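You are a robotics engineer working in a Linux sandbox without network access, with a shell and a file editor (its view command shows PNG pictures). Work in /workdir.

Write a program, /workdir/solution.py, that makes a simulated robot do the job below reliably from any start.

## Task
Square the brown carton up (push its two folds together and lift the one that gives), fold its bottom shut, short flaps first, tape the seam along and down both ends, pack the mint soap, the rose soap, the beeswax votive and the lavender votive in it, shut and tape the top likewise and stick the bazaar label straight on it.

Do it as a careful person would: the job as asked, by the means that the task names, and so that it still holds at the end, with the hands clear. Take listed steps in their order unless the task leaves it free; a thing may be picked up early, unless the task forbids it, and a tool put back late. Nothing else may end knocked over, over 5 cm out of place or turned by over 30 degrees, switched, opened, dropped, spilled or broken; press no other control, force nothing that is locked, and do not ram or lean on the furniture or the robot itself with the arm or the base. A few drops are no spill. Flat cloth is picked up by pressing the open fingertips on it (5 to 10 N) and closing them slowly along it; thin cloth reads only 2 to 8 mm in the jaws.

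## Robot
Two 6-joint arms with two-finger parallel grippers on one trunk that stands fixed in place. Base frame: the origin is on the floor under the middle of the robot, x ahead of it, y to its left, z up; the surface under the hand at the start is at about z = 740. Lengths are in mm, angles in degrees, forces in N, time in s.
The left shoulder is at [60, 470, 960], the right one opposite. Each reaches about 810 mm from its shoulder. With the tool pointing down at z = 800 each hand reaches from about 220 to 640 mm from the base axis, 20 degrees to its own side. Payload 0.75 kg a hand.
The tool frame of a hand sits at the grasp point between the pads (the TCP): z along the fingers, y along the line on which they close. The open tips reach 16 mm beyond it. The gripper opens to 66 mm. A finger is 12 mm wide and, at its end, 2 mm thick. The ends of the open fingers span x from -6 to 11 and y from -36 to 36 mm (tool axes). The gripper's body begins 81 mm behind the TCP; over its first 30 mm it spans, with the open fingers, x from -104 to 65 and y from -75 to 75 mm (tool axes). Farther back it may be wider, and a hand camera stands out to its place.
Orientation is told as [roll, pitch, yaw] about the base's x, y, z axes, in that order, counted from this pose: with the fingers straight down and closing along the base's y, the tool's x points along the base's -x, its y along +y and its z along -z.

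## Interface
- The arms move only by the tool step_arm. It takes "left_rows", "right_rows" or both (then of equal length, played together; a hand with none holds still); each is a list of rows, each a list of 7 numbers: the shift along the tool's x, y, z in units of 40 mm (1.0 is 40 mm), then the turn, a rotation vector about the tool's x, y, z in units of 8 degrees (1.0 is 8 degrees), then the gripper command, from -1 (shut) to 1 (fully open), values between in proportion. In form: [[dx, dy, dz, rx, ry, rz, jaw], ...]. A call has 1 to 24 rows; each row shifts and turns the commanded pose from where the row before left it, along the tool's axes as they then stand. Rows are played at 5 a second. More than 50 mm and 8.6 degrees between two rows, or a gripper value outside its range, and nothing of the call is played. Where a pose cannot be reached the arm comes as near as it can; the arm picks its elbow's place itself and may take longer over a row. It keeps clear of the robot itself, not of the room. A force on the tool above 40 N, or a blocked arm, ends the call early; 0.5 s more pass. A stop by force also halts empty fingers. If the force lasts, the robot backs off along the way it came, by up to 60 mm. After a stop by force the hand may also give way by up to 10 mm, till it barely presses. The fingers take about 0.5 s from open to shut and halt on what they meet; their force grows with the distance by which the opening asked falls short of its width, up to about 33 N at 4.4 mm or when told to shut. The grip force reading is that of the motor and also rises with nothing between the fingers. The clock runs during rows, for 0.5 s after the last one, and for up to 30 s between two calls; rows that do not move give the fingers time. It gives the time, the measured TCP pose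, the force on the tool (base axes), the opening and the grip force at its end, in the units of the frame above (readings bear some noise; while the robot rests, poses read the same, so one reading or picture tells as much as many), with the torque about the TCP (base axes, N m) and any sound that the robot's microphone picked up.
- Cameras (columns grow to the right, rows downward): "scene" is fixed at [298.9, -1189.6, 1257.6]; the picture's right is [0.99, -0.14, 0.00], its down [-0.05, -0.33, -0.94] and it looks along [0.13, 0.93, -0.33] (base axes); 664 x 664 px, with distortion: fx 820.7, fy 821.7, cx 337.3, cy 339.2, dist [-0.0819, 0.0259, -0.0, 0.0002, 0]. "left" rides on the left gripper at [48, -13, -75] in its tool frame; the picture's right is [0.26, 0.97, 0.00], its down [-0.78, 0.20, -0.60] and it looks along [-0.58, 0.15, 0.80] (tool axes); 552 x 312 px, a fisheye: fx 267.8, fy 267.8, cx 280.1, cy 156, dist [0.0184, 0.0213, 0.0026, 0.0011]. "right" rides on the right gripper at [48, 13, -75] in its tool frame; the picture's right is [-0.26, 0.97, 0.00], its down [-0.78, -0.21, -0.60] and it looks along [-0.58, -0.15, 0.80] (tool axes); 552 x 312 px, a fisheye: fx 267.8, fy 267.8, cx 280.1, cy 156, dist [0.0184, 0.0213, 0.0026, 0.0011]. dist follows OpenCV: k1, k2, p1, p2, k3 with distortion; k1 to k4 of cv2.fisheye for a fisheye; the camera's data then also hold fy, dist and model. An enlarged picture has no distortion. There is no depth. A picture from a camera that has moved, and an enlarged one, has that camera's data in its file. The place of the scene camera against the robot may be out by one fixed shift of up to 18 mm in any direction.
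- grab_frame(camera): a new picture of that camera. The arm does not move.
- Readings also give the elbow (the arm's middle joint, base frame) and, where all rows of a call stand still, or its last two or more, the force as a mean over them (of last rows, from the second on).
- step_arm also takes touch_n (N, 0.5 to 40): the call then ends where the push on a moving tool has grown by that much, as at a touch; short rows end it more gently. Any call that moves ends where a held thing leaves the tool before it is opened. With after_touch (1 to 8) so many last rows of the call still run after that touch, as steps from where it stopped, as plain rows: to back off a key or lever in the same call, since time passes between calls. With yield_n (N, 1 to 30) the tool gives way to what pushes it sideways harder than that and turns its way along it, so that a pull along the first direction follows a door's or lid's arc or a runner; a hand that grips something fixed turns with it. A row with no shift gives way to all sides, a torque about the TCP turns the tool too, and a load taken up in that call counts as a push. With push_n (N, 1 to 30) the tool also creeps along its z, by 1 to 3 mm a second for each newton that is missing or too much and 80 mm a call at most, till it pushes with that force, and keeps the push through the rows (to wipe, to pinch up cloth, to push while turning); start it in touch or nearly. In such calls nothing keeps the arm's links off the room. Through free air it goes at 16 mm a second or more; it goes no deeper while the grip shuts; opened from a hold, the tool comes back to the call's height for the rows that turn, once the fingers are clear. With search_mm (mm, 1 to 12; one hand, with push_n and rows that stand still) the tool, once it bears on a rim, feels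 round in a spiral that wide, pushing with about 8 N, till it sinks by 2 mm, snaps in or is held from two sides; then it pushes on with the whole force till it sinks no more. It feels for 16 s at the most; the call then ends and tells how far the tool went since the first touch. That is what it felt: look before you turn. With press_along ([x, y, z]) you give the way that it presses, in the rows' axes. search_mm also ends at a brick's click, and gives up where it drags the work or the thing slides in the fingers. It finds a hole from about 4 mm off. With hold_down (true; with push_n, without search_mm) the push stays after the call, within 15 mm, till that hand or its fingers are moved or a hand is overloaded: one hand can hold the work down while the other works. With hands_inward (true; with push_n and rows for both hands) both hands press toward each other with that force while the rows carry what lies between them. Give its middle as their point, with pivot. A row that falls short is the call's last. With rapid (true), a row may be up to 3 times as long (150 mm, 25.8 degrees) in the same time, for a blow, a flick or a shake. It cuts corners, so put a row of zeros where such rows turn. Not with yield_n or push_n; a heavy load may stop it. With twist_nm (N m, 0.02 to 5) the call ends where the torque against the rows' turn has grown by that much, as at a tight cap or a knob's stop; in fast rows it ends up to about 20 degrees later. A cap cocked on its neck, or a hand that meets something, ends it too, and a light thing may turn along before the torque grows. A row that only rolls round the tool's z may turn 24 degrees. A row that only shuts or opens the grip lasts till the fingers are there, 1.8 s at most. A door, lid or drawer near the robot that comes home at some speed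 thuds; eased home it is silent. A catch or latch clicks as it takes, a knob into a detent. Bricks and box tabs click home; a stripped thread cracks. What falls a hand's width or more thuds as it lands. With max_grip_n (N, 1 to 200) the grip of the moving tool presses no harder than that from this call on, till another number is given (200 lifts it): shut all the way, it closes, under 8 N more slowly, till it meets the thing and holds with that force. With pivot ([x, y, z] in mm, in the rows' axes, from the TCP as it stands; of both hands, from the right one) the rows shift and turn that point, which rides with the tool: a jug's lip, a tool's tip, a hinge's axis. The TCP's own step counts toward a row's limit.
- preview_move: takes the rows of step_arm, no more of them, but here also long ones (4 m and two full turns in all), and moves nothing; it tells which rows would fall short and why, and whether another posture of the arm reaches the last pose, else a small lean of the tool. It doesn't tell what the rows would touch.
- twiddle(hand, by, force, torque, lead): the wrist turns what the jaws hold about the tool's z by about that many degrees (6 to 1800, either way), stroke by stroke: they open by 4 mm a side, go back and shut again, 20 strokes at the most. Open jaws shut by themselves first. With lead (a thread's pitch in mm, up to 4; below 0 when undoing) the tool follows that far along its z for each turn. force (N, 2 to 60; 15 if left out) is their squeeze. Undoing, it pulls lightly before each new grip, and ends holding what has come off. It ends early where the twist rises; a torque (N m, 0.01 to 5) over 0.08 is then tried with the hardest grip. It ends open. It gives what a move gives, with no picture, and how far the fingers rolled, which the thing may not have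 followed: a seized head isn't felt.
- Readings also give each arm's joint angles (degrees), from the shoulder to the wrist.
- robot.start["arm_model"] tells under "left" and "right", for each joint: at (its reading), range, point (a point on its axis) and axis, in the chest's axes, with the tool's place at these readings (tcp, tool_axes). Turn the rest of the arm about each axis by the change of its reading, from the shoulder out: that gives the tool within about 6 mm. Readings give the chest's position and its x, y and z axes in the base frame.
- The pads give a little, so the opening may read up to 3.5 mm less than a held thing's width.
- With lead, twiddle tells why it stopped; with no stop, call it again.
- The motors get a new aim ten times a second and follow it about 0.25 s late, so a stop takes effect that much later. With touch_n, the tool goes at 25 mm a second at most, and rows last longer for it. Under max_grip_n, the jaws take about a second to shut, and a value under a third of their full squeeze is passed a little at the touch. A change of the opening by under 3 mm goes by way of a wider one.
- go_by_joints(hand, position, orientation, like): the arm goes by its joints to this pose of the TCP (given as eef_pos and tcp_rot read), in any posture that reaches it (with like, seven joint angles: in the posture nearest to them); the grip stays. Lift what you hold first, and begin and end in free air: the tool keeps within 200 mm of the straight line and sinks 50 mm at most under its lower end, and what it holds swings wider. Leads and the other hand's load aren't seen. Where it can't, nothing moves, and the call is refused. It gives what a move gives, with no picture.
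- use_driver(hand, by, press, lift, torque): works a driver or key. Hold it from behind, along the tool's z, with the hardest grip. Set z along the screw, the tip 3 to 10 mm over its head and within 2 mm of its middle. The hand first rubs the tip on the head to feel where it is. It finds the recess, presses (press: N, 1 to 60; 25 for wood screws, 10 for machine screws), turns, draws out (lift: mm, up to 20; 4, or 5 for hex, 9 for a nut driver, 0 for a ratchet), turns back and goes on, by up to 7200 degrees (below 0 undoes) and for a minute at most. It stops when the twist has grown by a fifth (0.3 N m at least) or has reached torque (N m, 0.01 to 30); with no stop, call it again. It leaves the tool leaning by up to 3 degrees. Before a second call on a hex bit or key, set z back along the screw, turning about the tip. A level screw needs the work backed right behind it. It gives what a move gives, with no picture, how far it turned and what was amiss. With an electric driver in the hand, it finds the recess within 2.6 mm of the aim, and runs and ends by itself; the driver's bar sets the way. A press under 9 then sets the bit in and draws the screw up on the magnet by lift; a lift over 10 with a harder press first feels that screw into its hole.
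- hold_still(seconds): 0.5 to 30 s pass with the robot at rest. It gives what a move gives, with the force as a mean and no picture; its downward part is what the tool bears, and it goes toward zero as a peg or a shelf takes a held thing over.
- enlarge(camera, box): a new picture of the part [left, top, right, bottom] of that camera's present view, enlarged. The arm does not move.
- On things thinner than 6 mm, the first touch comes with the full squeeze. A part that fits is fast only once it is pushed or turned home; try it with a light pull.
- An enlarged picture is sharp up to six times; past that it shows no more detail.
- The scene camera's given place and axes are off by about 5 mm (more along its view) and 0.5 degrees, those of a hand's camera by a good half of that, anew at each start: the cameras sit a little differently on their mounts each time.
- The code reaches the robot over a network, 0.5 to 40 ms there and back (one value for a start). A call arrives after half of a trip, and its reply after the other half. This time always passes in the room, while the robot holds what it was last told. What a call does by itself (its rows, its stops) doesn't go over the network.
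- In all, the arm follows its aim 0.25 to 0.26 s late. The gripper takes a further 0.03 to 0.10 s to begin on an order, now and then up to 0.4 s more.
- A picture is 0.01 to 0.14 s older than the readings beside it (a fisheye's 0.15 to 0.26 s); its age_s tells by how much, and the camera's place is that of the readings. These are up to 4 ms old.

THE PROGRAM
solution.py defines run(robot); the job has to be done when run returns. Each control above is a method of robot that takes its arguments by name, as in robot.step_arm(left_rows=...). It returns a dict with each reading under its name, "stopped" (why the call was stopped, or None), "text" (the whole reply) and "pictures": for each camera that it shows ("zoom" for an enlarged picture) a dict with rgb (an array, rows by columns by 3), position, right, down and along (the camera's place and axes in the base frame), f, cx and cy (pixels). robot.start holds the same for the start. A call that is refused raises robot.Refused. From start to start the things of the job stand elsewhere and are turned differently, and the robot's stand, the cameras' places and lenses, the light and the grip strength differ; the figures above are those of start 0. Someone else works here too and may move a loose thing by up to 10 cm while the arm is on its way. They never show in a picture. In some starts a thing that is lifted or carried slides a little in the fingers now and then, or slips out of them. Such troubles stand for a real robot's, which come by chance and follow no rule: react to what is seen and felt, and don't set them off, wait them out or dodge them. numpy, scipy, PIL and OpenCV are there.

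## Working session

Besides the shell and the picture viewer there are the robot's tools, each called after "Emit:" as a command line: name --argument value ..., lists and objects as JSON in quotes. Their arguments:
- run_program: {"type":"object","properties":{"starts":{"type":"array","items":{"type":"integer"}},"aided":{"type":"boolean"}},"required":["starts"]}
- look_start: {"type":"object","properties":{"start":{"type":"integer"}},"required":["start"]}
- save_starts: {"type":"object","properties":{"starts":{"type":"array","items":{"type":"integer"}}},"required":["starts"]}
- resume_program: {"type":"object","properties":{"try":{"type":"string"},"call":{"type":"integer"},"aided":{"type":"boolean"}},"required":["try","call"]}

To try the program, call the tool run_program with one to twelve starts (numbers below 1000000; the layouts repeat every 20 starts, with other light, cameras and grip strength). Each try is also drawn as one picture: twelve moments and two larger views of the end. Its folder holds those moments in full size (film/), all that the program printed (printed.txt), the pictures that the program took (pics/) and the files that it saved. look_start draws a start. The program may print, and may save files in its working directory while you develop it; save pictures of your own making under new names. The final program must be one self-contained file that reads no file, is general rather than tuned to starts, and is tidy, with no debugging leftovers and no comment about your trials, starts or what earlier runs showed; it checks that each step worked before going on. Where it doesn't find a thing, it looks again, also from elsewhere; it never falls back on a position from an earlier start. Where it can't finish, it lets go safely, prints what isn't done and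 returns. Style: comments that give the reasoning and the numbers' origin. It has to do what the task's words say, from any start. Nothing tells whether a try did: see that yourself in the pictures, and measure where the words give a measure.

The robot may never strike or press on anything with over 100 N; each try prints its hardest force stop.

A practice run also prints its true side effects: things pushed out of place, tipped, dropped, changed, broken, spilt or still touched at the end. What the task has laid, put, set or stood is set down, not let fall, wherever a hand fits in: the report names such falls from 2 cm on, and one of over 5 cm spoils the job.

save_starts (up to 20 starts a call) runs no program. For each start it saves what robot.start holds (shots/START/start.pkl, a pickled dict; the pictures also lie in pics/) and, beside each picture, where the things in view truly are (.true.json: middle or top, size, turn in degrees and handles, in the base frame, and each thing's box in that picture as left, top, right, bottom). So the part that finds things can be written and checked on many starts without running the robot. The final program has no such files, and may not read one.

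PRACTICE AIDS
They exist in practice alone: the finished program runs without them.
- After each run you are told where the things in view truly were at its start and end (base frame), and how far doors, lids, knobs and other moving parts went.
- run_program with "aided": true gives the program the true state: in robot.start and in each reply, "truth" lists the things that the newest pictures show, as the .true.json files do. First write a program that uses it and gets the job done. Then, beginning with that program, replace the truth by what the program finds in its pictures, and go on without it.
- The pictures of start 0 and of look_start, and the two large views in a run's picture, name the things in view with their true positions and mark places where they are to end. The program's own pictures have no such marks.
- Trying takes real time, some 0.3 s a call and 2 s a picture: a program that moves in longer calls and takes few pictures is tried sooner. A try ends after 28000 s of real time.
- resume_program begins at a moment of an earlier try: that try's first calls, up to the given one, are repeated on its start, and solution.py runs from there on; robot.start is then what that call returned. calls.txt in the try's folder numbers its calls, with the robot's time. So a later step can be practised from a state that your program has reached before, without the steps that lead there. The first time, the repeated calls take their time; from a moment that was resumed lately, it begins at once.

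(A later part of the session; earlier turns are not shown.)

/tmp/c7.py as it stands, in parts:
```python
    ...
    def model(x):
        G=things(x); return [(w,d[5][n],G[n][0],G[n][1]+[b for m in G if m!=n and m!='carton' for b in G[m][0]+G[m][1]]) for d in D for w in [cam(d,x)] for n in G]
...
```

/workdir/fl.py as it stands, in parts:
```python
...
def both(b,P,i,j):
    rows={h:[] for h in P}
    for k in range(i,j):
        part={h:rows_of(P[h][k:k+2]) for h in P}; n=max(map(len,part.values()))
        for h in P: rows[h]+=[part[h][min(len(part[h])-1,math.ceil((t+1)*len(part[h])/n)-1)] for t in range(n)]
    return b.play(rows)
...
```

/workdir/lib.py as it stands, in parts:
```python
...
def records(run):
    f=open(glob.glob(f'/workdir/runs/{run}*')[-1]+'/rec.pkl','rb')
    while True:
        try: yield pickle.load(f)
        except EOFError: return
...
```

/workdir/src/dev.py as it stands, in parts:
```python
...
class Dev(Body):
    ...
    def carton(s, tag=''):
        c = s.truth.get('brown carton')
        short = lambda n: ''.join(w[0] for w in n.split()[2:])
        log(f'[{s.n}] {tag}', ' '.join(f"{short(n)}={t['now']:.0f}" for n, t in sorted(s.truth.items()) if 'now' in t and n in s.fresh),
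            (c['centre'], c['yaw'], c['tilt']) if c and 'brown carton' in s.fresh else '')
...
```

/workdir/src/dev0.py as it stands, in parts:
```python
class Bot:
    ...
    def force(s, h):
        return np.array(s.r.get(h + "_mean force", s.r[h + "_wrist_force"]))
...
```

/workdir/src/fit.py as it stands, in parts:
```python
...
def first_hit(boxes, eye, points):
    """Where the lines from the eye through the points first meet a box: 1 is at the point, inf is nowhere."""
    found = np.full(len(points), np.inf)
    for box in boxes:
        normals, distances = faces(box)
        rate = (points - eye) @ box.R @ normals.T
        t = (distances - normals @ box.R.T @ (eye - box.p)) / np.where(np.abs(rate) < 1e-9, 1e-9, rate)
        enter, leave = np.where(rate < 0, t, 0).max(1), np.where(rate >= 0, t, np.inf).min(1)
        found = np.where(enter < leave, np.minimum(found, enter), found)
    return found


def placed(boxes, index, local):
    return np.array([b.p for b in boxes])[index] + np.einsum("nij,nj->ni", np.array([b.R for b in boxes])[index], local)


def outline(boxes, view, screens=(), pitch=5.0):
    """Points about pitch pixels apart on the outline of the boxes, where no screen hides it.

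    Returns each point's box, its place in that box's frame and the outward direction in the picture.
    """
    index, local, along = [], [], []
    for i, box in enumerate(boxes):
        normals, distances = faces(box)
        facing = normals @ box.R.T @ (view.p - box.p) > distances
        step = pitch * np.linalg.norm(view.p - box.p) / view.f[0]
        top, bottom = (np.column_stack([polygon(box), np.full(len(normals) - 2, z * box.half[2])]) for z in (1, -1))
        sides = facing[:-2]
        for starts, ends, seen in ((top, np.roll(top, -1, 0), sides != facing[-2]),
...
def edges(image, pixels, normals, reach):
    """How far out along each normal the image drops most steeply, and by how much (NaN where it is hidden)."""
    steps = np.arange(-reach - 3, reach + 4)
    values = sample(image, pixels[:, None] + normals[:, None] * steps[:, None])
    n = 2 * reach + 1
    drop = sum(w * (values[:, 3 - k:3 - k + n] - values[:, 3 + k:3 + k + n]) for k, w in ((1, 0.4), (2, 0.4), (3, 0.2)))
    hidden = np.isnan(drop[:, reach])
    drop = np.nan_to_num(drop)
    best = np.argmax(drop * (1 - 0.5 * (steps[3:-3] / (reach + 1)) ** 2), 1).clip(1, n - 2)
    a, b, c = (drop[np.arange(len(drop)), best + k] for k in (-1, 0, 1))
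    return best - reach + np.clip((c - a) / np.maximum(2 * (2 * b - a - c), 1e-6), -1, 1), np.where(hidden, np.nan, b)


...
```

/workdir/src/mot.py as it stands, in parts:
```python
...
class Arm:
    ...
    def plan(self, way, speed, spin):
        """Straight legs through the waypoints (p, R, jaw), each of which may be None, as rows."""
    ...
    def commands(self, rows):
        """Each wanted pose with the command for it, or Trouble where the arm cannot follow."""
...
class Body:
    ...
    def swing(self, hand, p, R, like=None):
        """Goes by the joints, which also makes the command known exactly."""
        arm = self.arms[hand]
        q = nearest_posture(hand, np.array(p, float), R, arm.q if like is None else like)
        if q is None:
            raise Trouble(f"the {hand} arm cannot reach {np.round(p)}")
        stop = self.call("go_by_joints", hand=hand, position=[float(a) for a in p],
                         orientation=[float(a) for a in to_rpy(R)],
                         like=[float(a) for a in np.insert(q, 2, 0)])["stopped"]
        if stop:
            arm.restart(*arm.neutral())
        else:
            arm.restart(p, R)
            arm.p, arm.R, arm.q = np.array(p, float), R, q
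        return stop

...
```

```bash
mkdir -p /workdir/fin && cd /workdir/fin && cat > 1kin.py <<'E'
"""Makes up the brown carton, packs it, tapes it and labels it.

The hand cameras first measure the arms' own errors against the flat carton. From then on every step is
planned from a fresh look, done, and checked by sight, sound or feel before the next one begins.
Lengths are in mm, angles in degrees, forces in N.
"""
import copy
import math
import re
from collections import namedtuple
from itertools import product

import cv2
import numpy as np
from scipy.spatial.transform import Rotation


class Trouble(Exception):
    """A step that cannot go on; the message tells what was seen or felt."""


# ---------------------------------------------------------------- geometry

X, Y, Z = np.eye(3)
NIL = np.zeros(3)
DOWN = np.diag([-1.0, 1.0, -1.0])      # the tool's axes at roll = pitch = yaw = 0
SIDE = {"left": 1.0, "right": -1.0}


def vec(*values):
    return np.array(values, float)


def norm(v):
    return np.linalg.norm(v, axis=-1)


def unit(v):
    return v / norm(v)


def sind(deg):
    return math.sin(math.radians(deg))


def cosd(deg):
    return math.cos(math.radians(deg))


def wrap(deg, period=360.0):
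    return (deg + period / 2) % period - period / 2


def heading(deg):
    return vec(cosd(deg), sind(deg), 0)


def azimuth(v):
    return np.degrees(np.arctan2(v[..., 1], v[..., 0]))


def level(p, z):
    return vec(p[0], p[1], z)


def from_rotvec(v):
    return cv2.Rodrigues(np.radians(v))[0]


def rotvec(R):
    return np.degrees(Rotation.from_matrix(R).as_rotvec() if np.trace(R) < 0 else cv2.Rodrigues(R)[0].ravel())


def turn(axis, deg):
    """The rotation about a unit axis; a stack of them for an array of angles."""
    if np.isscalar(deg):
        return from_rotvec(axis * deg)
    x, y, z = axis
    K, a = np.array([[0, -z, y], [z, 0, -x], [-y, x, 0]]), np.radians(deg)[..., None, None]
    return np.eye(3) + np.sin(a) * K + (1 - np.cos(a)) * (K @ K)


def aim(az, lean, roll=0.0):
    """Tool axes with the fingers leaning from straight down toward azimuth az, then rolled.

    Unrolled, the jaws close level, with the small camera below and the big bracket on top.
    """
    return turn(Z, az) @ turn(Y, -lean) @ DOWN @ turn(Z, roll)


def tcp(tip, R):
    """The tool's place when the middle of the fingertips is at tip."""
    return tip - R[:, 2] * 16


# ---------------------------------------------------------------- the arms' kinematics

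# Link lengths and joint ranges as arm_model gives them.
UPPER, UPPER_BEND, FORE, HAND = math.hypot(60, 300), math.degrees(math.atan2(60, 300)), 300.0, 199.8
Q_LOW, Q_HIGH = vec(-175, -104, 2, -175, -105, -175), vec(175, 70, 178, 175, 126, 175)
FLANGE = turn(Y, -90) @ DOWN


def shoulder(hand):
    return vec(60, 470 * SIDE[hand], 960)


def chain(hand, q):
    """The elbow, the wrist, the six joint axes and the tool's axes, for one posture or a stack of them."""
    s, (q1, q2, q3, q4, q5, q6) = -SIDE[hand], np.transpose(q)
    R1 = turn(Z, s * q1)
    elbow = shoulder(hand) + R1 @ turn(Y, q2) @ vec(60, 0, 300)
    R3 = R1 @ turn(Y, q2 + q3 - 90)
    R5 = R3 @ turn(X, s * q4) @ turn(Y, q5)
    axes = s * R1 @ Z, R1 @ Y, R1 @ Y, s * R3 @ X, R5 @ Y, s * R5 @ X
    return elbow, elbow + R3 @ X * FORE, axes, R5 @ turn(X, s * q6) @ FLANGE


def tool_pose(hand, q):
    _, wrist, _, R = chain(hand, q)
    return wrist + R @ Z * HAND, R


def postures(hand, p, R):
    """Joint angles (elbow up) for both ways of the wrist, for one pose or a stack; NaN out of reach."""
    s = -SIDE[hand]
    w = p - R @ Z * HAND - shoulder(hand)
    d = norm(w)
    d = np.where((60 < d) & (d < UPPER + FORE), d, np.nan)
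    rise = np.degrees(np.arcsin(w @ Z / d))
    at_shoulder = np.degrees(np.arccos((UPPER ** 2 + d * d - FORE ** 2) / (2 * UPPER * d)))
    at_elbow = np.degrees(np.arccos((UPPER ** 2 + FORE ** 2 - d * d) / (2 * UPPER * FORE)))
    q1, q2, q3 = azimuth(w), 90 - rise - at_shoulder - UPPER_BEND, 180 - at_elbow + UPPER_BEND
    M = turn(Y, np.asarray(90 - q2 - q3)) @ turn(Z, -q1) @ R @ FLANGE.T
    q5 = np.degrees(np.arccos(np.clip(M[..., 0, 0], -1, 1)))
    q4, q6 = np.degrees([np.arctan2(M[..., 1, 0], -M[..., 2, 0]), np.arctan2(M[..., 0, 1], M[..., 0, 2])])
    return np.array([np.transpose([s * q1, q2, q3, s * q4, q5, s * q6]),
                     np.transpose([s * q1, q2, q3, s * wrap(q4 + 180), -q5, s * wrap(q6 + 180)])])


def nearest_posture(hand, p, R, like):
    found = [q for q in postures(hand, p, R) if np.all(q > Q_LOW + 1) and np.all(q < Q_HIGH - 1)]
    return min(found, key=lambda q: np.abs(q - like).sum(), default=None)


def follow(hand, way):
    """(strain, postures) of the easier way of the wrist along straight legs; strain is inf if neither does."""
    places, axes = [way[0].p[None]], [way[0].R[None]]
    for a, b in zip(way, way[1:]):
        v = rotvec(a.R.T @ b.R)
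        t = np.linspace(0, 1, math.ceil(max(norm(b.p - a.p) / 25, norm(v) / 8, 0.1)) + 1)[1:]
        places.append(a.p + (b.p - a.p) * t[:, None])
        axes.append(a.R @ turn(v / max(norm(v), 1e-9), norm(v) * t))
    best = (math.inf, None)
    for qs in postures(hand, np.concatenate(places), np.concatenate(axes)):
        if np.all((qs > Q_LOW + 6) & (qs < Q_HIGH - 6)) and np.all(np.abs(np.diff(qs, axis=0)) < 40):
            # A stretched elbow and a straight wrist are where the arm follows worst.
            strain = max((45 - qs[:, 2].min()) / 15, (28 - np.abs(qs[:, 4]).min()) / 15, 0.2 * (qs[0, 4] < 0))
            best = min(best, (strain, qs), key=lambda found: found[0])
    return best
E
cat > 2room.py <<'E'


# ---------------------------------------------------------------- keeping clear of things

Box = namedtuple("Box", "p R half round", defaults=(False,))      # a round one is a cylinder about its z
TABLE_Z = 740.0


def block(centre, yaw, size, is_round=False):
    return Box(vec(*centre), turn(Z, yaw), vec(*size) / 2, is_round)


def moved(boxes, p, R):
    return [box._replace(p=p + R @ box.p, R=R @ box.R) for box in boxes]


def box_gaps(box, points):
    d = np.abs((points - box.p) @ box.R)
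    if box.round:
        d = np.stack([norm(d[..., :2]), 0 * d[..., 0], d[..., 2]], -1)
    d = d - box.half
    return norm(np.maximum(d, 0)) + np.minimum(d.max(-1), 0)


def hand_balls(hand, jaw):
    """Balls (x, y, z, radius) in the tool's frame that cover the hand, as measured on enlarged pictures."""
    balls = [(48, -13 * SIDE[hand], -75, 18), (-55, 0, -128, 20), (-92, 9, -114, 21), (-92, -9, -114, 21),
             (0, 0, -130, 35), (0, 0, -165, 33), (0, 0, -200, 38)]
    for s in (-1, 1):
        y = jaw / 2
        balls += [(2, s * (y + 1), 10, 6), (2, s * (y + 4), -6, 11), (0, s * (y + 5), -72, 16)]
        for x in (-1, 1):
            balls += [(7 * x, s * (y + 10), -28, 12), (16 * x, s * (y + 13), -52, 14),
                      (18 * x, s * 20, -96, 18), (12 * x, s * 58, -96, 18)]
    return np.array(balls, float)


def arm_balls(hand, qs, carried):
    """Centres and radii of the balls round a forearm, its hand and what that carries, for a stack of postures."""
    elbow, wrist, _, R = chain(hand, np.atleast_2d(qs))
    on_hand = (wrist + R @ Z * HAND)[:, None] + carried[:, :3] @ R.transpose(0, 2, 1)
    on_arm = elbow[:, None] + (wrist - elbow)[:, None] * np.arange(7)[:, None] / 7
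    return np.concatenate([on_hand, on_arm], 1), np.concatenate([carried[:, 3], np.full(7, 36.0)])


class Room(dict):
    """The things to keep clear of, as lists of boxes by name."""

    def __init__(self):
        # The robot's own stand ends 172 ahead of its middle and is 833 high.
        super().__init__(table=[block((600, 0, TABLE_Z - 200), 0, (2000, 3000, 400))],
                         stand=[block((-128, 0, 633), 0, (600, 1400, 400))])

    def gaps(self, hand, qs, carried, other=None, skip=()):
        """The least gap to each thing (and to the other arm's balls), for each posture."""
        points, radii = arm_balls(hand, qs, carried)
        found = {name: np.min([(box_gaps(box, points) - radii).min(1) for box in boxes], 0)
                 for name, boxes in self.items() if not name.startswith(tuple(skip))}
        if other is not None:
            found["other arm"] = (norm(points[:, :, None] - other[0]) - radii[:, None] - other[1]).min((1, 2))
        return found

    def route(self, hand, start, goal, carried, other, margin=28.0):
        """Postures to pass through from start to goal with that margin, which dwindles only near the ends."""
        weight = vec(1, 1, 0.8, 0.3, 0.45, 0.25)      # about how far each joint moves the hand
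        ends = np.array([start, goal])
        at_ends = np.array(list(self.gaps(hand, ends, carried, other).values()))
        end_points = arm_balls(hand, ends, carried)[0]

        def free(qs):
            gaps = np.array(list(self.gaps(hand, qs, carried, other).values()))
            away = norm(arm_balls(hand, qs, carried)[0][:, None] - end_points).max(-1)
            return np.all(gaps >= np.minimum(margin, (at_ends[:, None] - 3 + 0.15 * away).min(-1)), axis=0)

        def length(*qs):
            return sum(norm((b - a) * weight) for a, b in zip(qs, qs[1:]))

        def joined(a, b):
            return free(np.linspace(a, b, int(length(a, b) / 1.5) + 2)).all()

        if joined(start, goal):
            return [goal]
        rng = np.random.default_rng(0)
        for spread in (10, 20, 35):
            vias = start + (goal - start) * rng.uniform(-0.1, 1.1, (300, 1)).clip(0, 1)
            vias = np.clip(vias + rng.normal(0, spread, (300, 6)), Q_LOW + 8, Q_HIGH - 8)
            vias = vias[vias[:, 2] > 30]
            firsts, lasts = [], []
            for q in sorted(vias[free(vias)], key=lambda via: length(start, via, goal))[:80]:
                reached, leads_on = joined(start, q), joined(q, goal)
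                if reached and leads_on:
                    return [q, goal]
                firsts += [q] * int(reached)
                lasts += [q] * int(leads_on)
            for a, b in sorted(product(firsts, lasts), key=lambda pair: length(start, *pair, goal))[:80]:
                if joined(a, b):
                    return [a, b, goal]
        return None
E
cat > 3see.py <<'E'


# ---------------------------------------------------------------- pictures

# Hue, saturation and the play in hue of each colour, once the table's grey is made neutral.
COLOURS = {"card": (33, 0.43, 14), "green": (130, 0.26, 35), "pink": (342, 0.24, 22), "yellow": (47, 0.60, 9),
           "violet": (270, 0.30, 28), "red": (2, 0.62, 14), "tape": (30, 0.72, 9), "blue": (208, 0.45, 22)}


def ramp(x, low, high):
    return np.clip((x - low) / (high - low), 0, 1)


class View:
    """A hand camera's fisheye picture: turns points of the base frame into pixels, and pixels into colours."""

    def __init__(self, picture, hand, read_p, read_R, read_q):
        self.hand, self.read = hand, (read_p, read_R, read_q)
        u, _, vt = np.linalg.svd(np.column_stack([picture["right"], picture["down"], picture["along"]]))
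        self.p, self.R = vec(*picture["position"]), u @ vt
        self.mount = read_R.T @ (self.p - read_p), read_R.T @ self.R
        self.f, self.c = vec(picture["f"], picture["fy"]), vec(picture["cx"], picture["cy"])
        self.k = picture["dist"]
        self.rgb = np.ascontiguousarray(picture["rgb"])
        # The nearly grey parts, mostly the table, tell the colour cast and the exposure.
        some = self.rgb[::4, ::4].reshape(-1, 3).astype(np.float32)
        some = some[(some.max(1) > 90) & (some.max(1) < 245) & (some.min(1) > 0.85 * some.max(1))]
        grey = np.median(some, 0) if len(some) > 200 else np.float32([170, 170, 170])
        self.hsv = cv2.split(cv2.cvtColor(self.rgb / grey, cv2.COLOR_RGB2HSV))
        self.blind = np.zeros(self.rgb.shape[:2], bool)
        self.maps = {}

    def corrected(self, errors):
        """The same picture, from where the camera truly was if its arm has those errors."""
        view = copy.copy(self)
        p, R = errors.true_pose(self.hand, *self.read)
        view.p, view.R = p + R @ (self.mount[0] + errors.camera), R @ from_rotvec(errors.tilt) @ self.mount[1]
        return view

    def pixels(self, points):
        c = (points - self.p) @ self.R
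        r = np.maximum(norm(c[..., :2]), 1e-9)
        a = np.minimum(np.arctan2(r, c[..., 2]), 1.5)
        a = a * np.polyval([*self.k[::-1], 1], a * a)
        return c[..., :2] * (a / r)[..., None] * self.f + self.c

    def hide(self, centres, radii):
        """Marks the robot's own black parts, which lie within those balls, as telling nothing."""
        cover = np.zeros(self.blind.shape, np.uint8)
        for pixel, distance, radius in zip(self.pixels(centres), norm(centres - self.p), radii + 9):
            if distance > radius:
                cv2.circle(cover, pixel.astype(int), int(self.f[0] * math.asin(radius / distance)), 1, -1)
        _, s, v = self.hsv
        black = cover & ((v < 0.22) | (v < 0.62) & (s < 0.27))
        self.blind |= cv2.dilate(black, np.ones((3, 3))) > 0

    def colour(self, name):
        """How well each pixel matches a colour, from 0 to 1; NaN where the robot is in the way."""
        if name not in self.maps:
            h, s, v = self.hsv
            if name == "black":
                match = ramp(v, 0.85, 0.5) * ramp(s, 0.45, 0.3)
            elif name == "white":
                match = ramp(v, 0.6, 1.35) * ramp(s, 0.3, 0.15)
            elif name == "table":
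                match = ramp(np.abs(v - 1), 0.45, 0.3) * ramp(s, 0.15, 0.09)
            else:
                hue, saturation, play = COLOURS[name]
                match = ramp(s / saturation, 0.25, 0.85) * np.exp(-(wrap(h - hue) / play) ** 4) * ramp(v, 0.12, 0.25)
            self.maps[name] = np.where(self.blind, np.nan, match).astype(np.float32)
        return self.maps[name]

    def sample(self, name, points):
        """That colour's match at a grid of points."""
        return sample(self.colour(name), self.pixels(points))


def sample(image, pixels):
    pixels = pixels.astype(np.float32)
    return cv2.remap(image, pixels[..., 0], pixels[..., 1], cv2.INTER_LINEAR, borderValue=math.nan)


# ---------------------------------------------------------------- fitting outlines to pictures

SQUARE = np.array([(1, 1), (-1, 1), (-1, -1), (1, -1)], float)
CIRCLE = np.array([(cosd(a), sind(a)) for a in np.arange(0, 360, 22.5)]) * 1.01
Fit = namedtuple("Fit", "x share count doubt")


def faces(box):
    """A box's cross-section, and the normals and distances of its faces: the sides, then top and bottom."""
    corners = (CIRCLE if box.round else SQUARE) * box.half[:2]
    normals = np.cross(np.roll(corners, -1, 0) @ [X, Y] - corners @ [X, Y], Z)
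    normals /= norm(normals)[:, None]
    return corners, np.vstack([normals, Z, -Z]), np.r_[(normals[:, :2] * corners).sum(1), box.half[2], box.half[2]]


def first_hit(boxes, eye, points):
    """Where the lines from the eye through the points first meet a box: 1 is at the point, inf is nowhere."""
    found = np.full(points.shape[:-1], np.inf)
    for box in boxes:
        _, normals, distances = faces(box)
        rate = (points - eye) @ box.R @ normals.T
        t = (distances - normals @ box.R.T @ (eye - box.p)) / np.where(np.abs(rate) < 1e-9, 1e-9, rate)
        enter, leave = np.where(rate < 0, t, 0).max(-1), np.where(rate > 0, t, np.inf).min(-1)
        found = np.where(enter < leave, np.minimum(found, enter), found)
    return found


def placed(boxes, index, local):
    places, axes = np.array([box.p for box in boxes]), np.array([box.R for box in boxes])
    return places[index] + np.einsum("nij,nj->ni", axes[index], local)


def outline(view, boxes, screens=(), pitch=6.0):
    """Points about pitch pixels apart on the outline of the boxes, where no screen hides it.

    Gives each point's box, its place in that box's frame, and the outward direction in the picture.
    """
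    index, local, along = [np.zeros(0, int)], [np.zeros((0, 3))], [np.zeros((0, 3))]
    for i, box in enumerate(boxes):
        corners, normals, distances = faces(box)
        facing = normals @ box.R.T @ (view.p - box.p) > distances
        sides, step = facing[:-2], pitch * norm(view.p - box.p) / view.f[0]
        top, bottom = (corners @ [X, Y] + Z * z for z in (box.half[2], -box.half[2]))
        # An edge is on the outline where just one of its two faces is turned to the camera.
        seen = np.r_[sides != facing[-2], sides != facing[-1], sides != np.roll(sides, 1)]
        starts = np.vstack([top, bottom, bottom])[seen]
        runs = np.vstack([np.roll(top, -1, 0), np.roll(bottom, -1, 0), top])[seen] - starts
        counts = (norm(runs) / step + 0.75).astype(int)
        edge = np.repeat(np.arange(len(runs)), counts)
        t = (np.arange(len(edge)) - (np.cumsum(counts) - counts)[edge] + 0.5) / counts[edge]
        index.append(np.full(len(edge), i))
        local.append(starts[edge] + runs[edge] * t[:, None])
        along.append(runs[edge] @ box.R.T)
    index, local, along = map(np.concatenate, (index, local, along))
    points = placed(boxes, index, local)
    sight = points - view.p
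    out = np.cross(along, sight)      # one pixel outward
    out *= (np.sign((out * (points - placed(boxes, index, 0 * local))).sum(1))
            * norm(sight) / view.f[0] / np.maximum(norm(out), 1e-9))[:, None]
    keep = np.isinf(first_hit(boxes, view.p, points + out * vec(0.4, 3)[:, None, None])).all(0)
    keep &= (first_hit(screens, view.p, points + out * vec(-3, 3)[:, None, None]) > 0.99).all(0)
    keep &= sight @ view.R[:, 2] > 0.3 * norm(sight)
    pixels = view.pixels(points)
    normal = (view.pixels(points + along / 100) - pixels)[:, ::-1] * (1, -1)
    normal *= (np.sign(((view.pixels(points + out) - pixels) * normal).sum(1)) / np.maximum(norm(normal), 1e-9))[:, None]
    return index[keep], local[keep], normal[keep]


def edges(image, pixels, normals, reach):
    """How far out along each normal the image drops most steeply, and by how much (NaN where it is hidden)."""
    steps, n = np.arange(-reach - 3, reach + 4), 2 * reach + 1
    values = sample(image, pixels[:, None] + normals[:, None] * steps[:, None])
    drop = sum(w * (values[:, 3 - k:3 - k + n] - values[:, 3 + k:3 + k + n]) for k, w in ((1, 0.4), (2, 0.4), (3, 0.2)))
    hidden, drop = np.isnan(drop[:, reach]), np.nan_to_num(drop)
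    best = np.argmax(drop * (1 - 0.5 * (steps[3:-3] / (reach + 1)) ** 2), 1).clip(1, n - 2)
    a, b, c = (drop[np.arange(len(drop)), best + k] for k in (-1, 0, 1))
    return best - reach + np.clip((c - a) / np.maximum(2 * (2 * b - a - c), 1e-6), -1, 1), np.where(hidden, np.nan, b)


def fit(model, guess, spread, reaches=(24, 24, 12, 12, 6, 6, 3, 3), start=None):
    """Moves the parameters till the model's outlines lie on the edges of their colours.

    model(parameters) lists (view, colour, boxes, screens); spread is how far each parameter may well lie from
    the guess. Each pass seeks edges within its reach in pixels. Also gives the share of the visible outline
    that ends on an edge, the number of such points, and each parameter's standard error.
    """
    guess, spread = vec(*guess), vec(*spread)
    x = vec(*(guess if start is None else start))
    for reach in reaches:
        marks, visible = {}, 0
        for i, (view, colour, boxes, screens) in enumerate(model(x)):
            index, local, normal = outline(view, boxes, screens)
            if len(index):
                pixels = view.pixels(placed(boxes, index, local))
                offset, drop = edges(view.colour(colour), pixels, normal, reach)
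                good = drop > 0.2
                visible += np.isfinite(drop).sum()
                if good.any():
                    marks[i] = [a[good] for a in (index, local, normal, (pixels * normal).sum(1) + offset, drop)]
        if not marks:
            return Fit(x, 0.0, 0, spread)

        def misses(parameters):
            parts = model(parameters)
            return np.concatenate([(parts[i][0].pixels(placed(parts[i][2], index, local)) * normal).sum(1) - goal
                                   for i, (index, local, normal, goal, _) in marks.items()])

        miss, strength = misses(x), ramp(np.concatenate([mark[4] for mark in marks.values()]), 0, 0.6)
        slope = np.column_stack([(misses(x + nudge) - miss) * 50 for nudge in np.diag(spread / 50)])
        step = np.zeros(len(x))
        for scale in reach * vec(1, 0.6, 0.4, 0.3, 0.3):
            # Far misses count little; and as neighbours err together, each counts as good to half the reach.
            weight = strength / (1 + ((miss + slope @ step) / scale) ** 2) ** 2 / (reach / 2) ** 2
            firmness = slope.T @ (slope * weight[:, None]) + np.eye(len(x))
            step = -np.linalg.solve(firmness, slope.T @ (weight * miss) + (x - guess) / spread)
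        x = x + step * spread
    count = int((np.abs(miss + slope @ step) < 1.5).sum())
    return Fit(x, min(1.0, count / max(visible, 1)), count, np.sqrt(np.diag(np.linalg.inv(firmness))) * spread)


CELL = 5.0      # the maps of the table, over all that the arms can reach, have cells this wide
CELLS = np.stack(np.meshgrid(np.arange(150, 850, CELL), np.arange(-800, 500, CELL), indexing="ij"), -1) @ [X, Y]


def chart(views, colour, z):
    """A map of where the views show a colour at height z, and of where they show anything."""
    total, seen = np.zeros((2, *CELLS.shape[:2]), np.float32)
    for view in views:
        match = view.sample(colour, CELLS + Z * z)
        # Near, steep views count most.
        weight = np.isfinite(match) * ((view.p[2] - z) / norm(CELLS + Z * z - view.p) ** 2 * 300) ** 3
        total += weight * np.nan_to_num(match)
        seen += weight
    return total / (seen + 1e-3), seen / (seen + 1e-3)


def search(views, parts, yaws, near=None, within=150.0):
    """(score, x, y, yaw) where coloured parts, given about the origin, best match the table's maps.

    A part scores by how much more of its colour lies on it than in a 20 mm band round it.
    """
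    span = CELL * np.arange(-50, 51)
    grid = np.stack(np.meshgrid(span, span, indexing="ij"), -1) @ [X, Y]
    heights = [np.mean([box.p[2] + box.half[2] for box in boxes]) for _, boxes in parts]
    maps = [chart(views, colour, z) for (colour, _), z in zip(parts, heights)]
    allowed = True if near is None else norm(CELLS - level(near, 0)) < within
    best = (-math.inf, 0.0, 0.0, 0.0)
    for yaw in yaws:
        score = 0.0
        for (_, boxes), (match, seen) in zip(parts, maps):
            gaps = np.min([box_gaps(box, grid + Z * box.p[2]) for box in moved(boxes, NIL, turn(Z, yaw))], 0)
            for sign, stencil in ((1, gaps < 1), (-1, (gaps > 5) & (gaps < 25))):
                sums = [cv2.filter2D(a, -1, np.float32(stencil / stencil.sum()), borderType=cv2.BORDER_CONSTANT)
                        for a in (match, seen)]
                score = score + (sign * sums[0] - 0.3 * (1 - sums[1])) / len(parts)
        cell = np.unravel_index(np.argmax(np.where(allowed, score, -9)), score.shape)
        best = max(best, (float(score[cell]), *CELLS[cell][:2], float(yaw)))
    return best
E
cat > 4arm.py <<'E'


# ---------------------------------------------------------------- driving the arms

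# The joints' friction and give, from readings in free air and against the table.
DEAD_BAND = vec(0.14, 0.62, 0.4, 0.2, 0.22, 0.2)      # how far a joint trails its command
SAG = vec(0, -0.8, -0.42, 0, 0, 0)                    # what the arm's own weight adds to that
STIFF = vec(72, 330, 280, 40, 80, 20)                 # N m a radian
ROW_MM, ROW_DEG = 36.0, 6.2      # a row's limits (50 mm, 8.6 degrees), less room for the lead on friction
OPEN, SHUT = 66.0, 0.0

# A wanted pose with the jaws' opening and the force to push with; what is left out stays as it was.
Row = namedtuple("Row", "p R jaw push q", defaults=(None,) * 5)
STAY = Row()
Plan = namedtuple("Plan", "hand way qs gap worth")


def tip_row(tip, R, jaw=None, push=None):
    return Row(tcp(tip, R), R, jaw, push)


class Errors(namedtuple("Errors", "joints shift camera tilt")):
    """How an arm truly differs from its readings: its joints' zeros, its shoulder's place and its camera's mount."""

    @classmethod
    def of(cls, x):
        return cls(*np.split(x, [6, 9, 12]))

    def true_pose(self, hand, p, R, q):
        (p0, R0), (p1, R1) = tool_pose(hand, q), tool_pose(hand, q + self.joints)
        return p + p1 - p0 + self.shift, R1 @ R0.T @ R


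class Arm:
    """One arm: where it truly is (at, axes), what is wanted (p, R, q), and the command sent to get that."""

    def __init__(self, hand, reply):
        self.hand, self.errors = hand, Errors.of(np.zeros(15))
        self.bias, self.push, self.load = SAG.copy(), NIL, np.zeros((0, 4))
        self.jaw = min(OPEN, reply[hand + "_opening"])
        self.read(reply)
        self.restart(*self.neutral())

    def read(self, reply):
        h = self.hand
        self.reading = (vec(*reply[h + "_eef_pos"]),
                        Rotation.from_euler("xyz", reply[h + "_tcp_rot"], degrees=True).as_matrix() @ DOWN,
                        np.delete(vec(*reply[h + "_joint angles"]), 2))
        self.opening = reply[h + "_opening"]
        self.correct(self.errors)

    def correct(self, errors):
        self.errors = errors
        self.at, self.axes = errors.true_pose(self.hand, *self.reading)
        self.joints = self.reading[2] + errors.joints

    @property
    def tip(self):
        return self.at + self.axes[:, 2] * 16

    def pose(self, q):
        p, R = tool_pose(self.hand, q)
        return p + self.errors.shift, R

    def posture(self, p, R, like):
        return nearest_posture(self.hand, p - self.errors.shift, R, like)

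    def command(self, q, lead=0.0):
        return tool_pose(self.hand, q - self.errors.joints + self.bias + lead)

    def neutral(self):
        """The command that would hold the tool where it stands."""
        q = self.posture(self.at, self.axes, self.joints)
        return self.command(self.joints if q is None else q)

    def restart(self, p, R):
        """The command is known to be this pose; what is wanted is where the tool stands."""
        self.sent, self.push = (p, R), NIL
        self.p, self.R, self.q = self.at, self.axes, self.joints
        q = nearest_posture(self.hand, p, R, self.reading[2])
        self.lead = np.zeros(6) if q is None else np.clip((q - self.reading[2] - self.bias) / DEAD_BAND, -1, 1)

    def resync(self):
        """After a move through free air: the command must be the one that leaves the tool here."""
        q = self.posture(self.at, self.axes, self.joints)
        self.p, self.R, self.q = self.at, self.axes, self.joints if q is None else q
        self.sent = self.command(self.q, self.lead * DEAD_BAND)

    def balls(self, jaw=None):
        return np.vstack([hand_balls(self.hand, max(self.jaw, self.opening) if jaw is None else jaw), self.load])

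    def filled(self, way):
        """The way from the wanted pose on, with nothing left out."""
        rows = [Row(self.p, self.R, self.jaw, self.push)]
        for row in way:
            rows.append(Row(*(old if new is None else new for old, new in zip(rows[-1], row))))
        return rows

    def glide(self, start, goal, jaw, speed):
        """Rows that turn all joints evenly to a posture, which also passes the wrist's dead point."""
        marks = np.linspace(0, 1, 41)
        places, axes = self.pose(start + (goal - start) * marks[:, None])
        spins = np.array([norm(rotvec(a.T @ b)) for a, b in zip(axes, axes[1:])])
        cost = np.maximum(norm(np.diff(places, axis=0)) / min(ROW_MM, speed / 5), spins / ROW_DEG)
        total = np.r_[0, np.cumsum(np.maximum(cost, np.abs(goal - start).max() / 40 / 12) + 1e-6)]
        ts = np.interp(np.linspace(0, total[-1], math.ceil(total[-1]) + 1)[1:], total, marks)
        return [Row(*self.pose(q), jaw, NIL, q) for q in start + (goal - start) * ts[:, None]]

    def steps(self, rows):
        """Each wanted row with its posture, its lead on the friction and its command."""
        last, lead, steps = self.q, self.lead, []
        for row in rows:
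            q = self.posture(row.p, row.R, last) if row.q is None else row.q
            if q is None or np.abs(q - last).max() > 45:
                raise Trouble(f"the {self.hand} arm cannot reach {np.round(row.p)} that way")
            lead = np.clip(lead + (q - last) / 0.12, -1, 1)
            # To push, each joint is told to go on by as much as it gives under that force.
            elbow, wrist, axes, _ = chain(self.hand, q)
            levers = row.p - np.array([shoulder(self.hand)] * 2 + [elbow] + [wrist] * 3)
            give = np.degrees(np.cross(axes, levers) @ row.push / 1000 / STIFF)
            steps.append((row._replace(q=q), lead, self.command(q, lead * DEAD_BAND + give)))
            last = q
        return steps

    def encode(self, steps):
        """The steps as step_arm takes them, and the commands that they come to within its limits."""
        (p0, R0), rows, commands = self.sent, [], []
        for row, _, (p, R) in steps:
            shift, spin = R0.T @ (p - p0), rotvec(R0.T @ R)
            shift, spin = shift * 49.5 / max(norm(shift), 49.5), spin * 8.5 / max(norm(spin), 8.5)
            p0, R0 = p0 + R0 @ shift, R0 @ from_rotvec(spin)
            rows.append([float(a) for a in (*shift / 40, *spin / 8, np.clip(row.jaw / 33 - 1, -1, 1))])
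            commands.append((p0, R0))
        return rows, commands

    def played(self, steps, commands, stop):
        if not stop:
            (self.p, self.R, self.jaw, self.push, self.q), self.lead, _ = steps[-1]
            self.sent = commands[-1]
            return
        named = re.search(r"row (\d+)", stop)
        k = min(int(named.group(1)), len(steps)) - 1 if named else len(steps) - 1
        self.jaw = steps[k][0].jaw
        if "measured one" in stop:
            self.restart(*self.neutral())
            return
        (p0, R0), (p1, R1) = ([self.sent] + commands)[k:k + 2]
        d = p1 - p0
        t = (self.neutral()[0] - p0) @ d / (d @ d) if d @ d > 0.01 else 1.0
        self.restart(p0 + d * t, R0 @ from_rotvec(rotvec(R0.T @ R1) * np.clip(t, 0, 1)))


class Body:
    """The robot's calls, with both arms' true poses kept in the base frame."""

    def __init__(self, robot):
        self.robot, self.room, self.heard = robot, Room(), ""
        self.arms = {hand: Arm(hand, robot.start) for hand in SIDE}
        self.left, self.right = self.arms.values()

    def call(self, name, **arguments):
        try:
            reply = getattr(self.robot, name)(**arguments)
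        except self.robot.Refused as refusal:
            raise Trouble(f"a call was refused: {refusal}") from refusal
        if "left_eef_pos" in reply:
            for arm in self.arms.values():
                arm.read(reply)
        self.heard += " ".join(line for line in reply["text"].splitlines() if "heard" in line)
        return reply

    def play(self, rows, may_stop=False, **options):
        """Plays wanted rows for one hand or both. A stop is Trouble, or else its reason is returned."""
        steps = {hand: self.arms[hand].steps(some) for hand, some in rows.items()}
        for i in range(0, max(map(len, rows.values())), 24):
            coded = {hand: self.arms[hand].encode(some[i:i + 24]) for hand, some in steps.items()}
            stop = self.call("step_arm", **{hand + "_rows": coded[hand][0] for hand in rows}, **options)["stopped"]
            for hand in rows:
                self.arms[hand].played(steps[hand][i:i + 24], coded[hand][1], stop)
            if stop and may_stop:
                return stop
            if stop:
                raise Trouble(f"the {' and '.join(rows)} hand was stopped: {stop}")
        return None

    def together(self, ways, speed=60.0, **options):
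        """Moves the hands along straight legs, leg by leg in step."""
        rows = {hand: [] for hand in ways}
        ways = [self.arms[hand].filled(way) for hand, way in ways.items()]
        for legs in zip(*(zip(way, way[1:]) for way in ways)):
            spins = [rotvec(a.R.T @ b.R) for a, b in legs]
            n = math.ceil(max(*(norm(b.p - a.p) / min(ROW_MM, speed / 5) for a, b in legs),
                              *(norm(spin) / ROW_DEG for spin in spins), 1) - 1e-6)
            for some, (a, b), spin in zip(rows.values(), legs, spins):
                some += [Row(a.p + (b.p - a.p) * t, a.R @ from_rotvec(spin * t), b.jaw, a.push + (b.push - a.push) * t)
                         for t in np.arange(1, n + 1) / n]
        return self.play(rows, **options)

    def move(self, hand, *way, **options):
        return self.together({hand: way}, **options)

    def other(self, hand):
        """The balls round the other arm."""
        arm = self.left if hand == "right" else self.right
        points, radii = arm_balls(arm.hand, arm.q, arm.balls())
        return points[0], radii

    def choose(self, hand, options, jaw=SHUT, skip=(), enough=20.0, other=None):
        """Of several (way, merit), the one that the arm follows best and with most room; None if it reaches none."""
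        best, balls = None, self.arms[hand].balls(jaw)
        for way, merit in sorted(options, key=lambda option: -option[1]):
            if best and merit + enough <= best.worth:
                break
            way = self.arms[hand].filled(way)[1:] if any(row.p is None or row.R is None for row in way) else way
            strain, qs = follow(hand, way)
            if qs is not None and not (best and merit + enough - 20 * strain <= best.worth):
                gap = min(gaps.min() for gaps in self.room.gaps(hand, qs, balls, other, skip).values())
                # A millimetre of overlap weighs three times as much as one of spare room.
                worth = merit + min(gap, enough) + 2 * min(gap, 0) - 20 * strain
                if not best or worth > best.worth:
                    best = Plan(hand, way, qs, gap, worth)
        return best

    def go(self, hand, row, like=None, speed=180.0):
        """Goes to a pose through free air, round what stands in the room."""
        arm = self.arms[hand]
        jaw = arm.jaw if row.jaw is None else row.jaw
        goal = arm.posture(row.p, row.R, arm.q if like is None else like)
        for _ in range(3):
            balls = arm.balls(max(jaw, arm.opening))
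            vias = goal is not None and self.room.route(hand, arm.q, goal, balls, self.other(hand))
            if not vias:
                raise Trouble(f"the {hand} arm finds no way to {np.round(row.p)}")
            rows = [each for a, b in zip([arm.q] + vias, vias) for each in arm.glide(a, b, jaw, speed)]
            self.play({hand: rows + rows[-1:]})
            if norm(arm.at - row.p) < 3 and np.abs(arm.joints - goal).max() < 3:
                return
            arm.resync()
        if norm(arm.at - row.p) > 10:
            raise Trouble(f"the {hand} arm stays short of {np.round(row.p)}")

    def begin(self, plan, what):
        """Goes to the start of a planned way and returns that way."""
        if plan is None:
            raise Trouble(f"no way is found to {what}")
        self.go(plan.hand, plan.way[0], plan.qs[0])
        return plan.way

    def feel(self, hand, direction, reach, step=3.0, lag=3.0):
        """Steps along a direction and tells whether the hand was held up; it is left pressing by about lag mm.

        Friction makes the force reading jump by 10 N in free air, so a touch is told by the tool
        falling behind its command instead.
        """
        arm, free = self.arms[hand], []
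        for _ in range(math.ceil(reach / step)):
            before = arm.at
            if self.move(hand, Row(arm.p + direction * step), may_stop=True):
                return True
            behind = (arm.p - arm.at) @ direction
            if (arm.at - before) @ direction > 0.45 * step:
                free.append(behind)
            elif behind > lag + np.median(free[-3:] or [7.0]):
                return True
        return False

    def look(self, hand):
        arm = self.arms[hand]
        view = View(self.call("grab_frame", camera=hand)["pictures"][hand], hand, *arm.reading).corrected(arm.errors)
        for each in self.arms.values():
            points, radii = arm_balls(each.hand, each.joints, hand_balls(each.hand, each.opening))
            view.hide(points[0], radii)
        return view
E
cd .. && grep -h "heard" runs/057*/log.txt | head -5; grep -h STOP runs/0[45]*/log.txt | cut -c1-110 | sed 's/.*STOP//' | sort | uniq | head -12; python3 -c "
from lib import *
for n,name,k,r in records('057'):
    if 'heard' in r['text']: print(list(r)); print([l for l in r['text'].split('\n') if 'heard' in l]); print(r['left_joint angles'], r['left_eef_pos']); break
S=set()
for run in range(30,63):
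  try:
    for n,name,k,r in records('%03d'%run):
        if r.get('stopped'): S.add(re.sub(r'[-\d.]+','#',r['stopped']))
  except Exception: pass
for s in S: print(s)"
```

```text
  [7] heard: rip
  [8] heard: rip
  [10] heard: rip
  [14] heard: rip
  [15] heard: rip, rip
 stopped in row 3 (left hand): the arm was blocked; the commanded pose is no [466.3 -23.  951.9] [
 stopped in row 3 (right hand): the held thing left the tool; the commanded   [ 298.6 -163.8  891.8
 stopped in row 5 (left hand): the arm was blocked; the commanded pose is no [493.5 -37.6 941.1] [ 
 stopped in row 6 (left hand): the arm was blocked; the commanded pose is no [493.3 -39.8 968.4] [ 
 stopped in row 6 (right hand): the held thing left the tool; the commanded   [ 519.8 -237.4  891.6]
 stopped in row 6 (right hand): the held thing left the tool; the commanded   [ 521.5 -237.2  897.6]
 stopped in row 6 (right hand): the held thing left the tool; the commanded   [361.6 -97.  897.1]
['stopped', 'text', 't', 'left_eef_pos', 'left_tcp_rot', 'left_wrist_force', 'left_torque', 'left_opening', 'left_gripper_force', 'left_joint angles', 'left_elbow', 'right_eef_pos', 'right_tcp_rot', 'right_wrist_force', 'right_torque', 'right_opening', 'right_gripper_force', 'right_joint angles', 'right_elbow', "right joints allow a turn about the tool's z of", 'chest position', 'chest axes', 'heard', 'truth']
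['heard: rip']
[50.6, 47.1, 0.0, 68.2, 88.6, 36.6, 73.8] [396.9, -127.5, 921.4]
stopped in row # (right hand): the held thing left the tool; the commanded pose is now the measured one
stopped in row # (left hand): the arm was blocked; the commanded pose is now the measured one
stopped in row # (right hand): the force on the tool passed its limit at # N (the readings are from after the stop); the commanded pose is now the measured one
```

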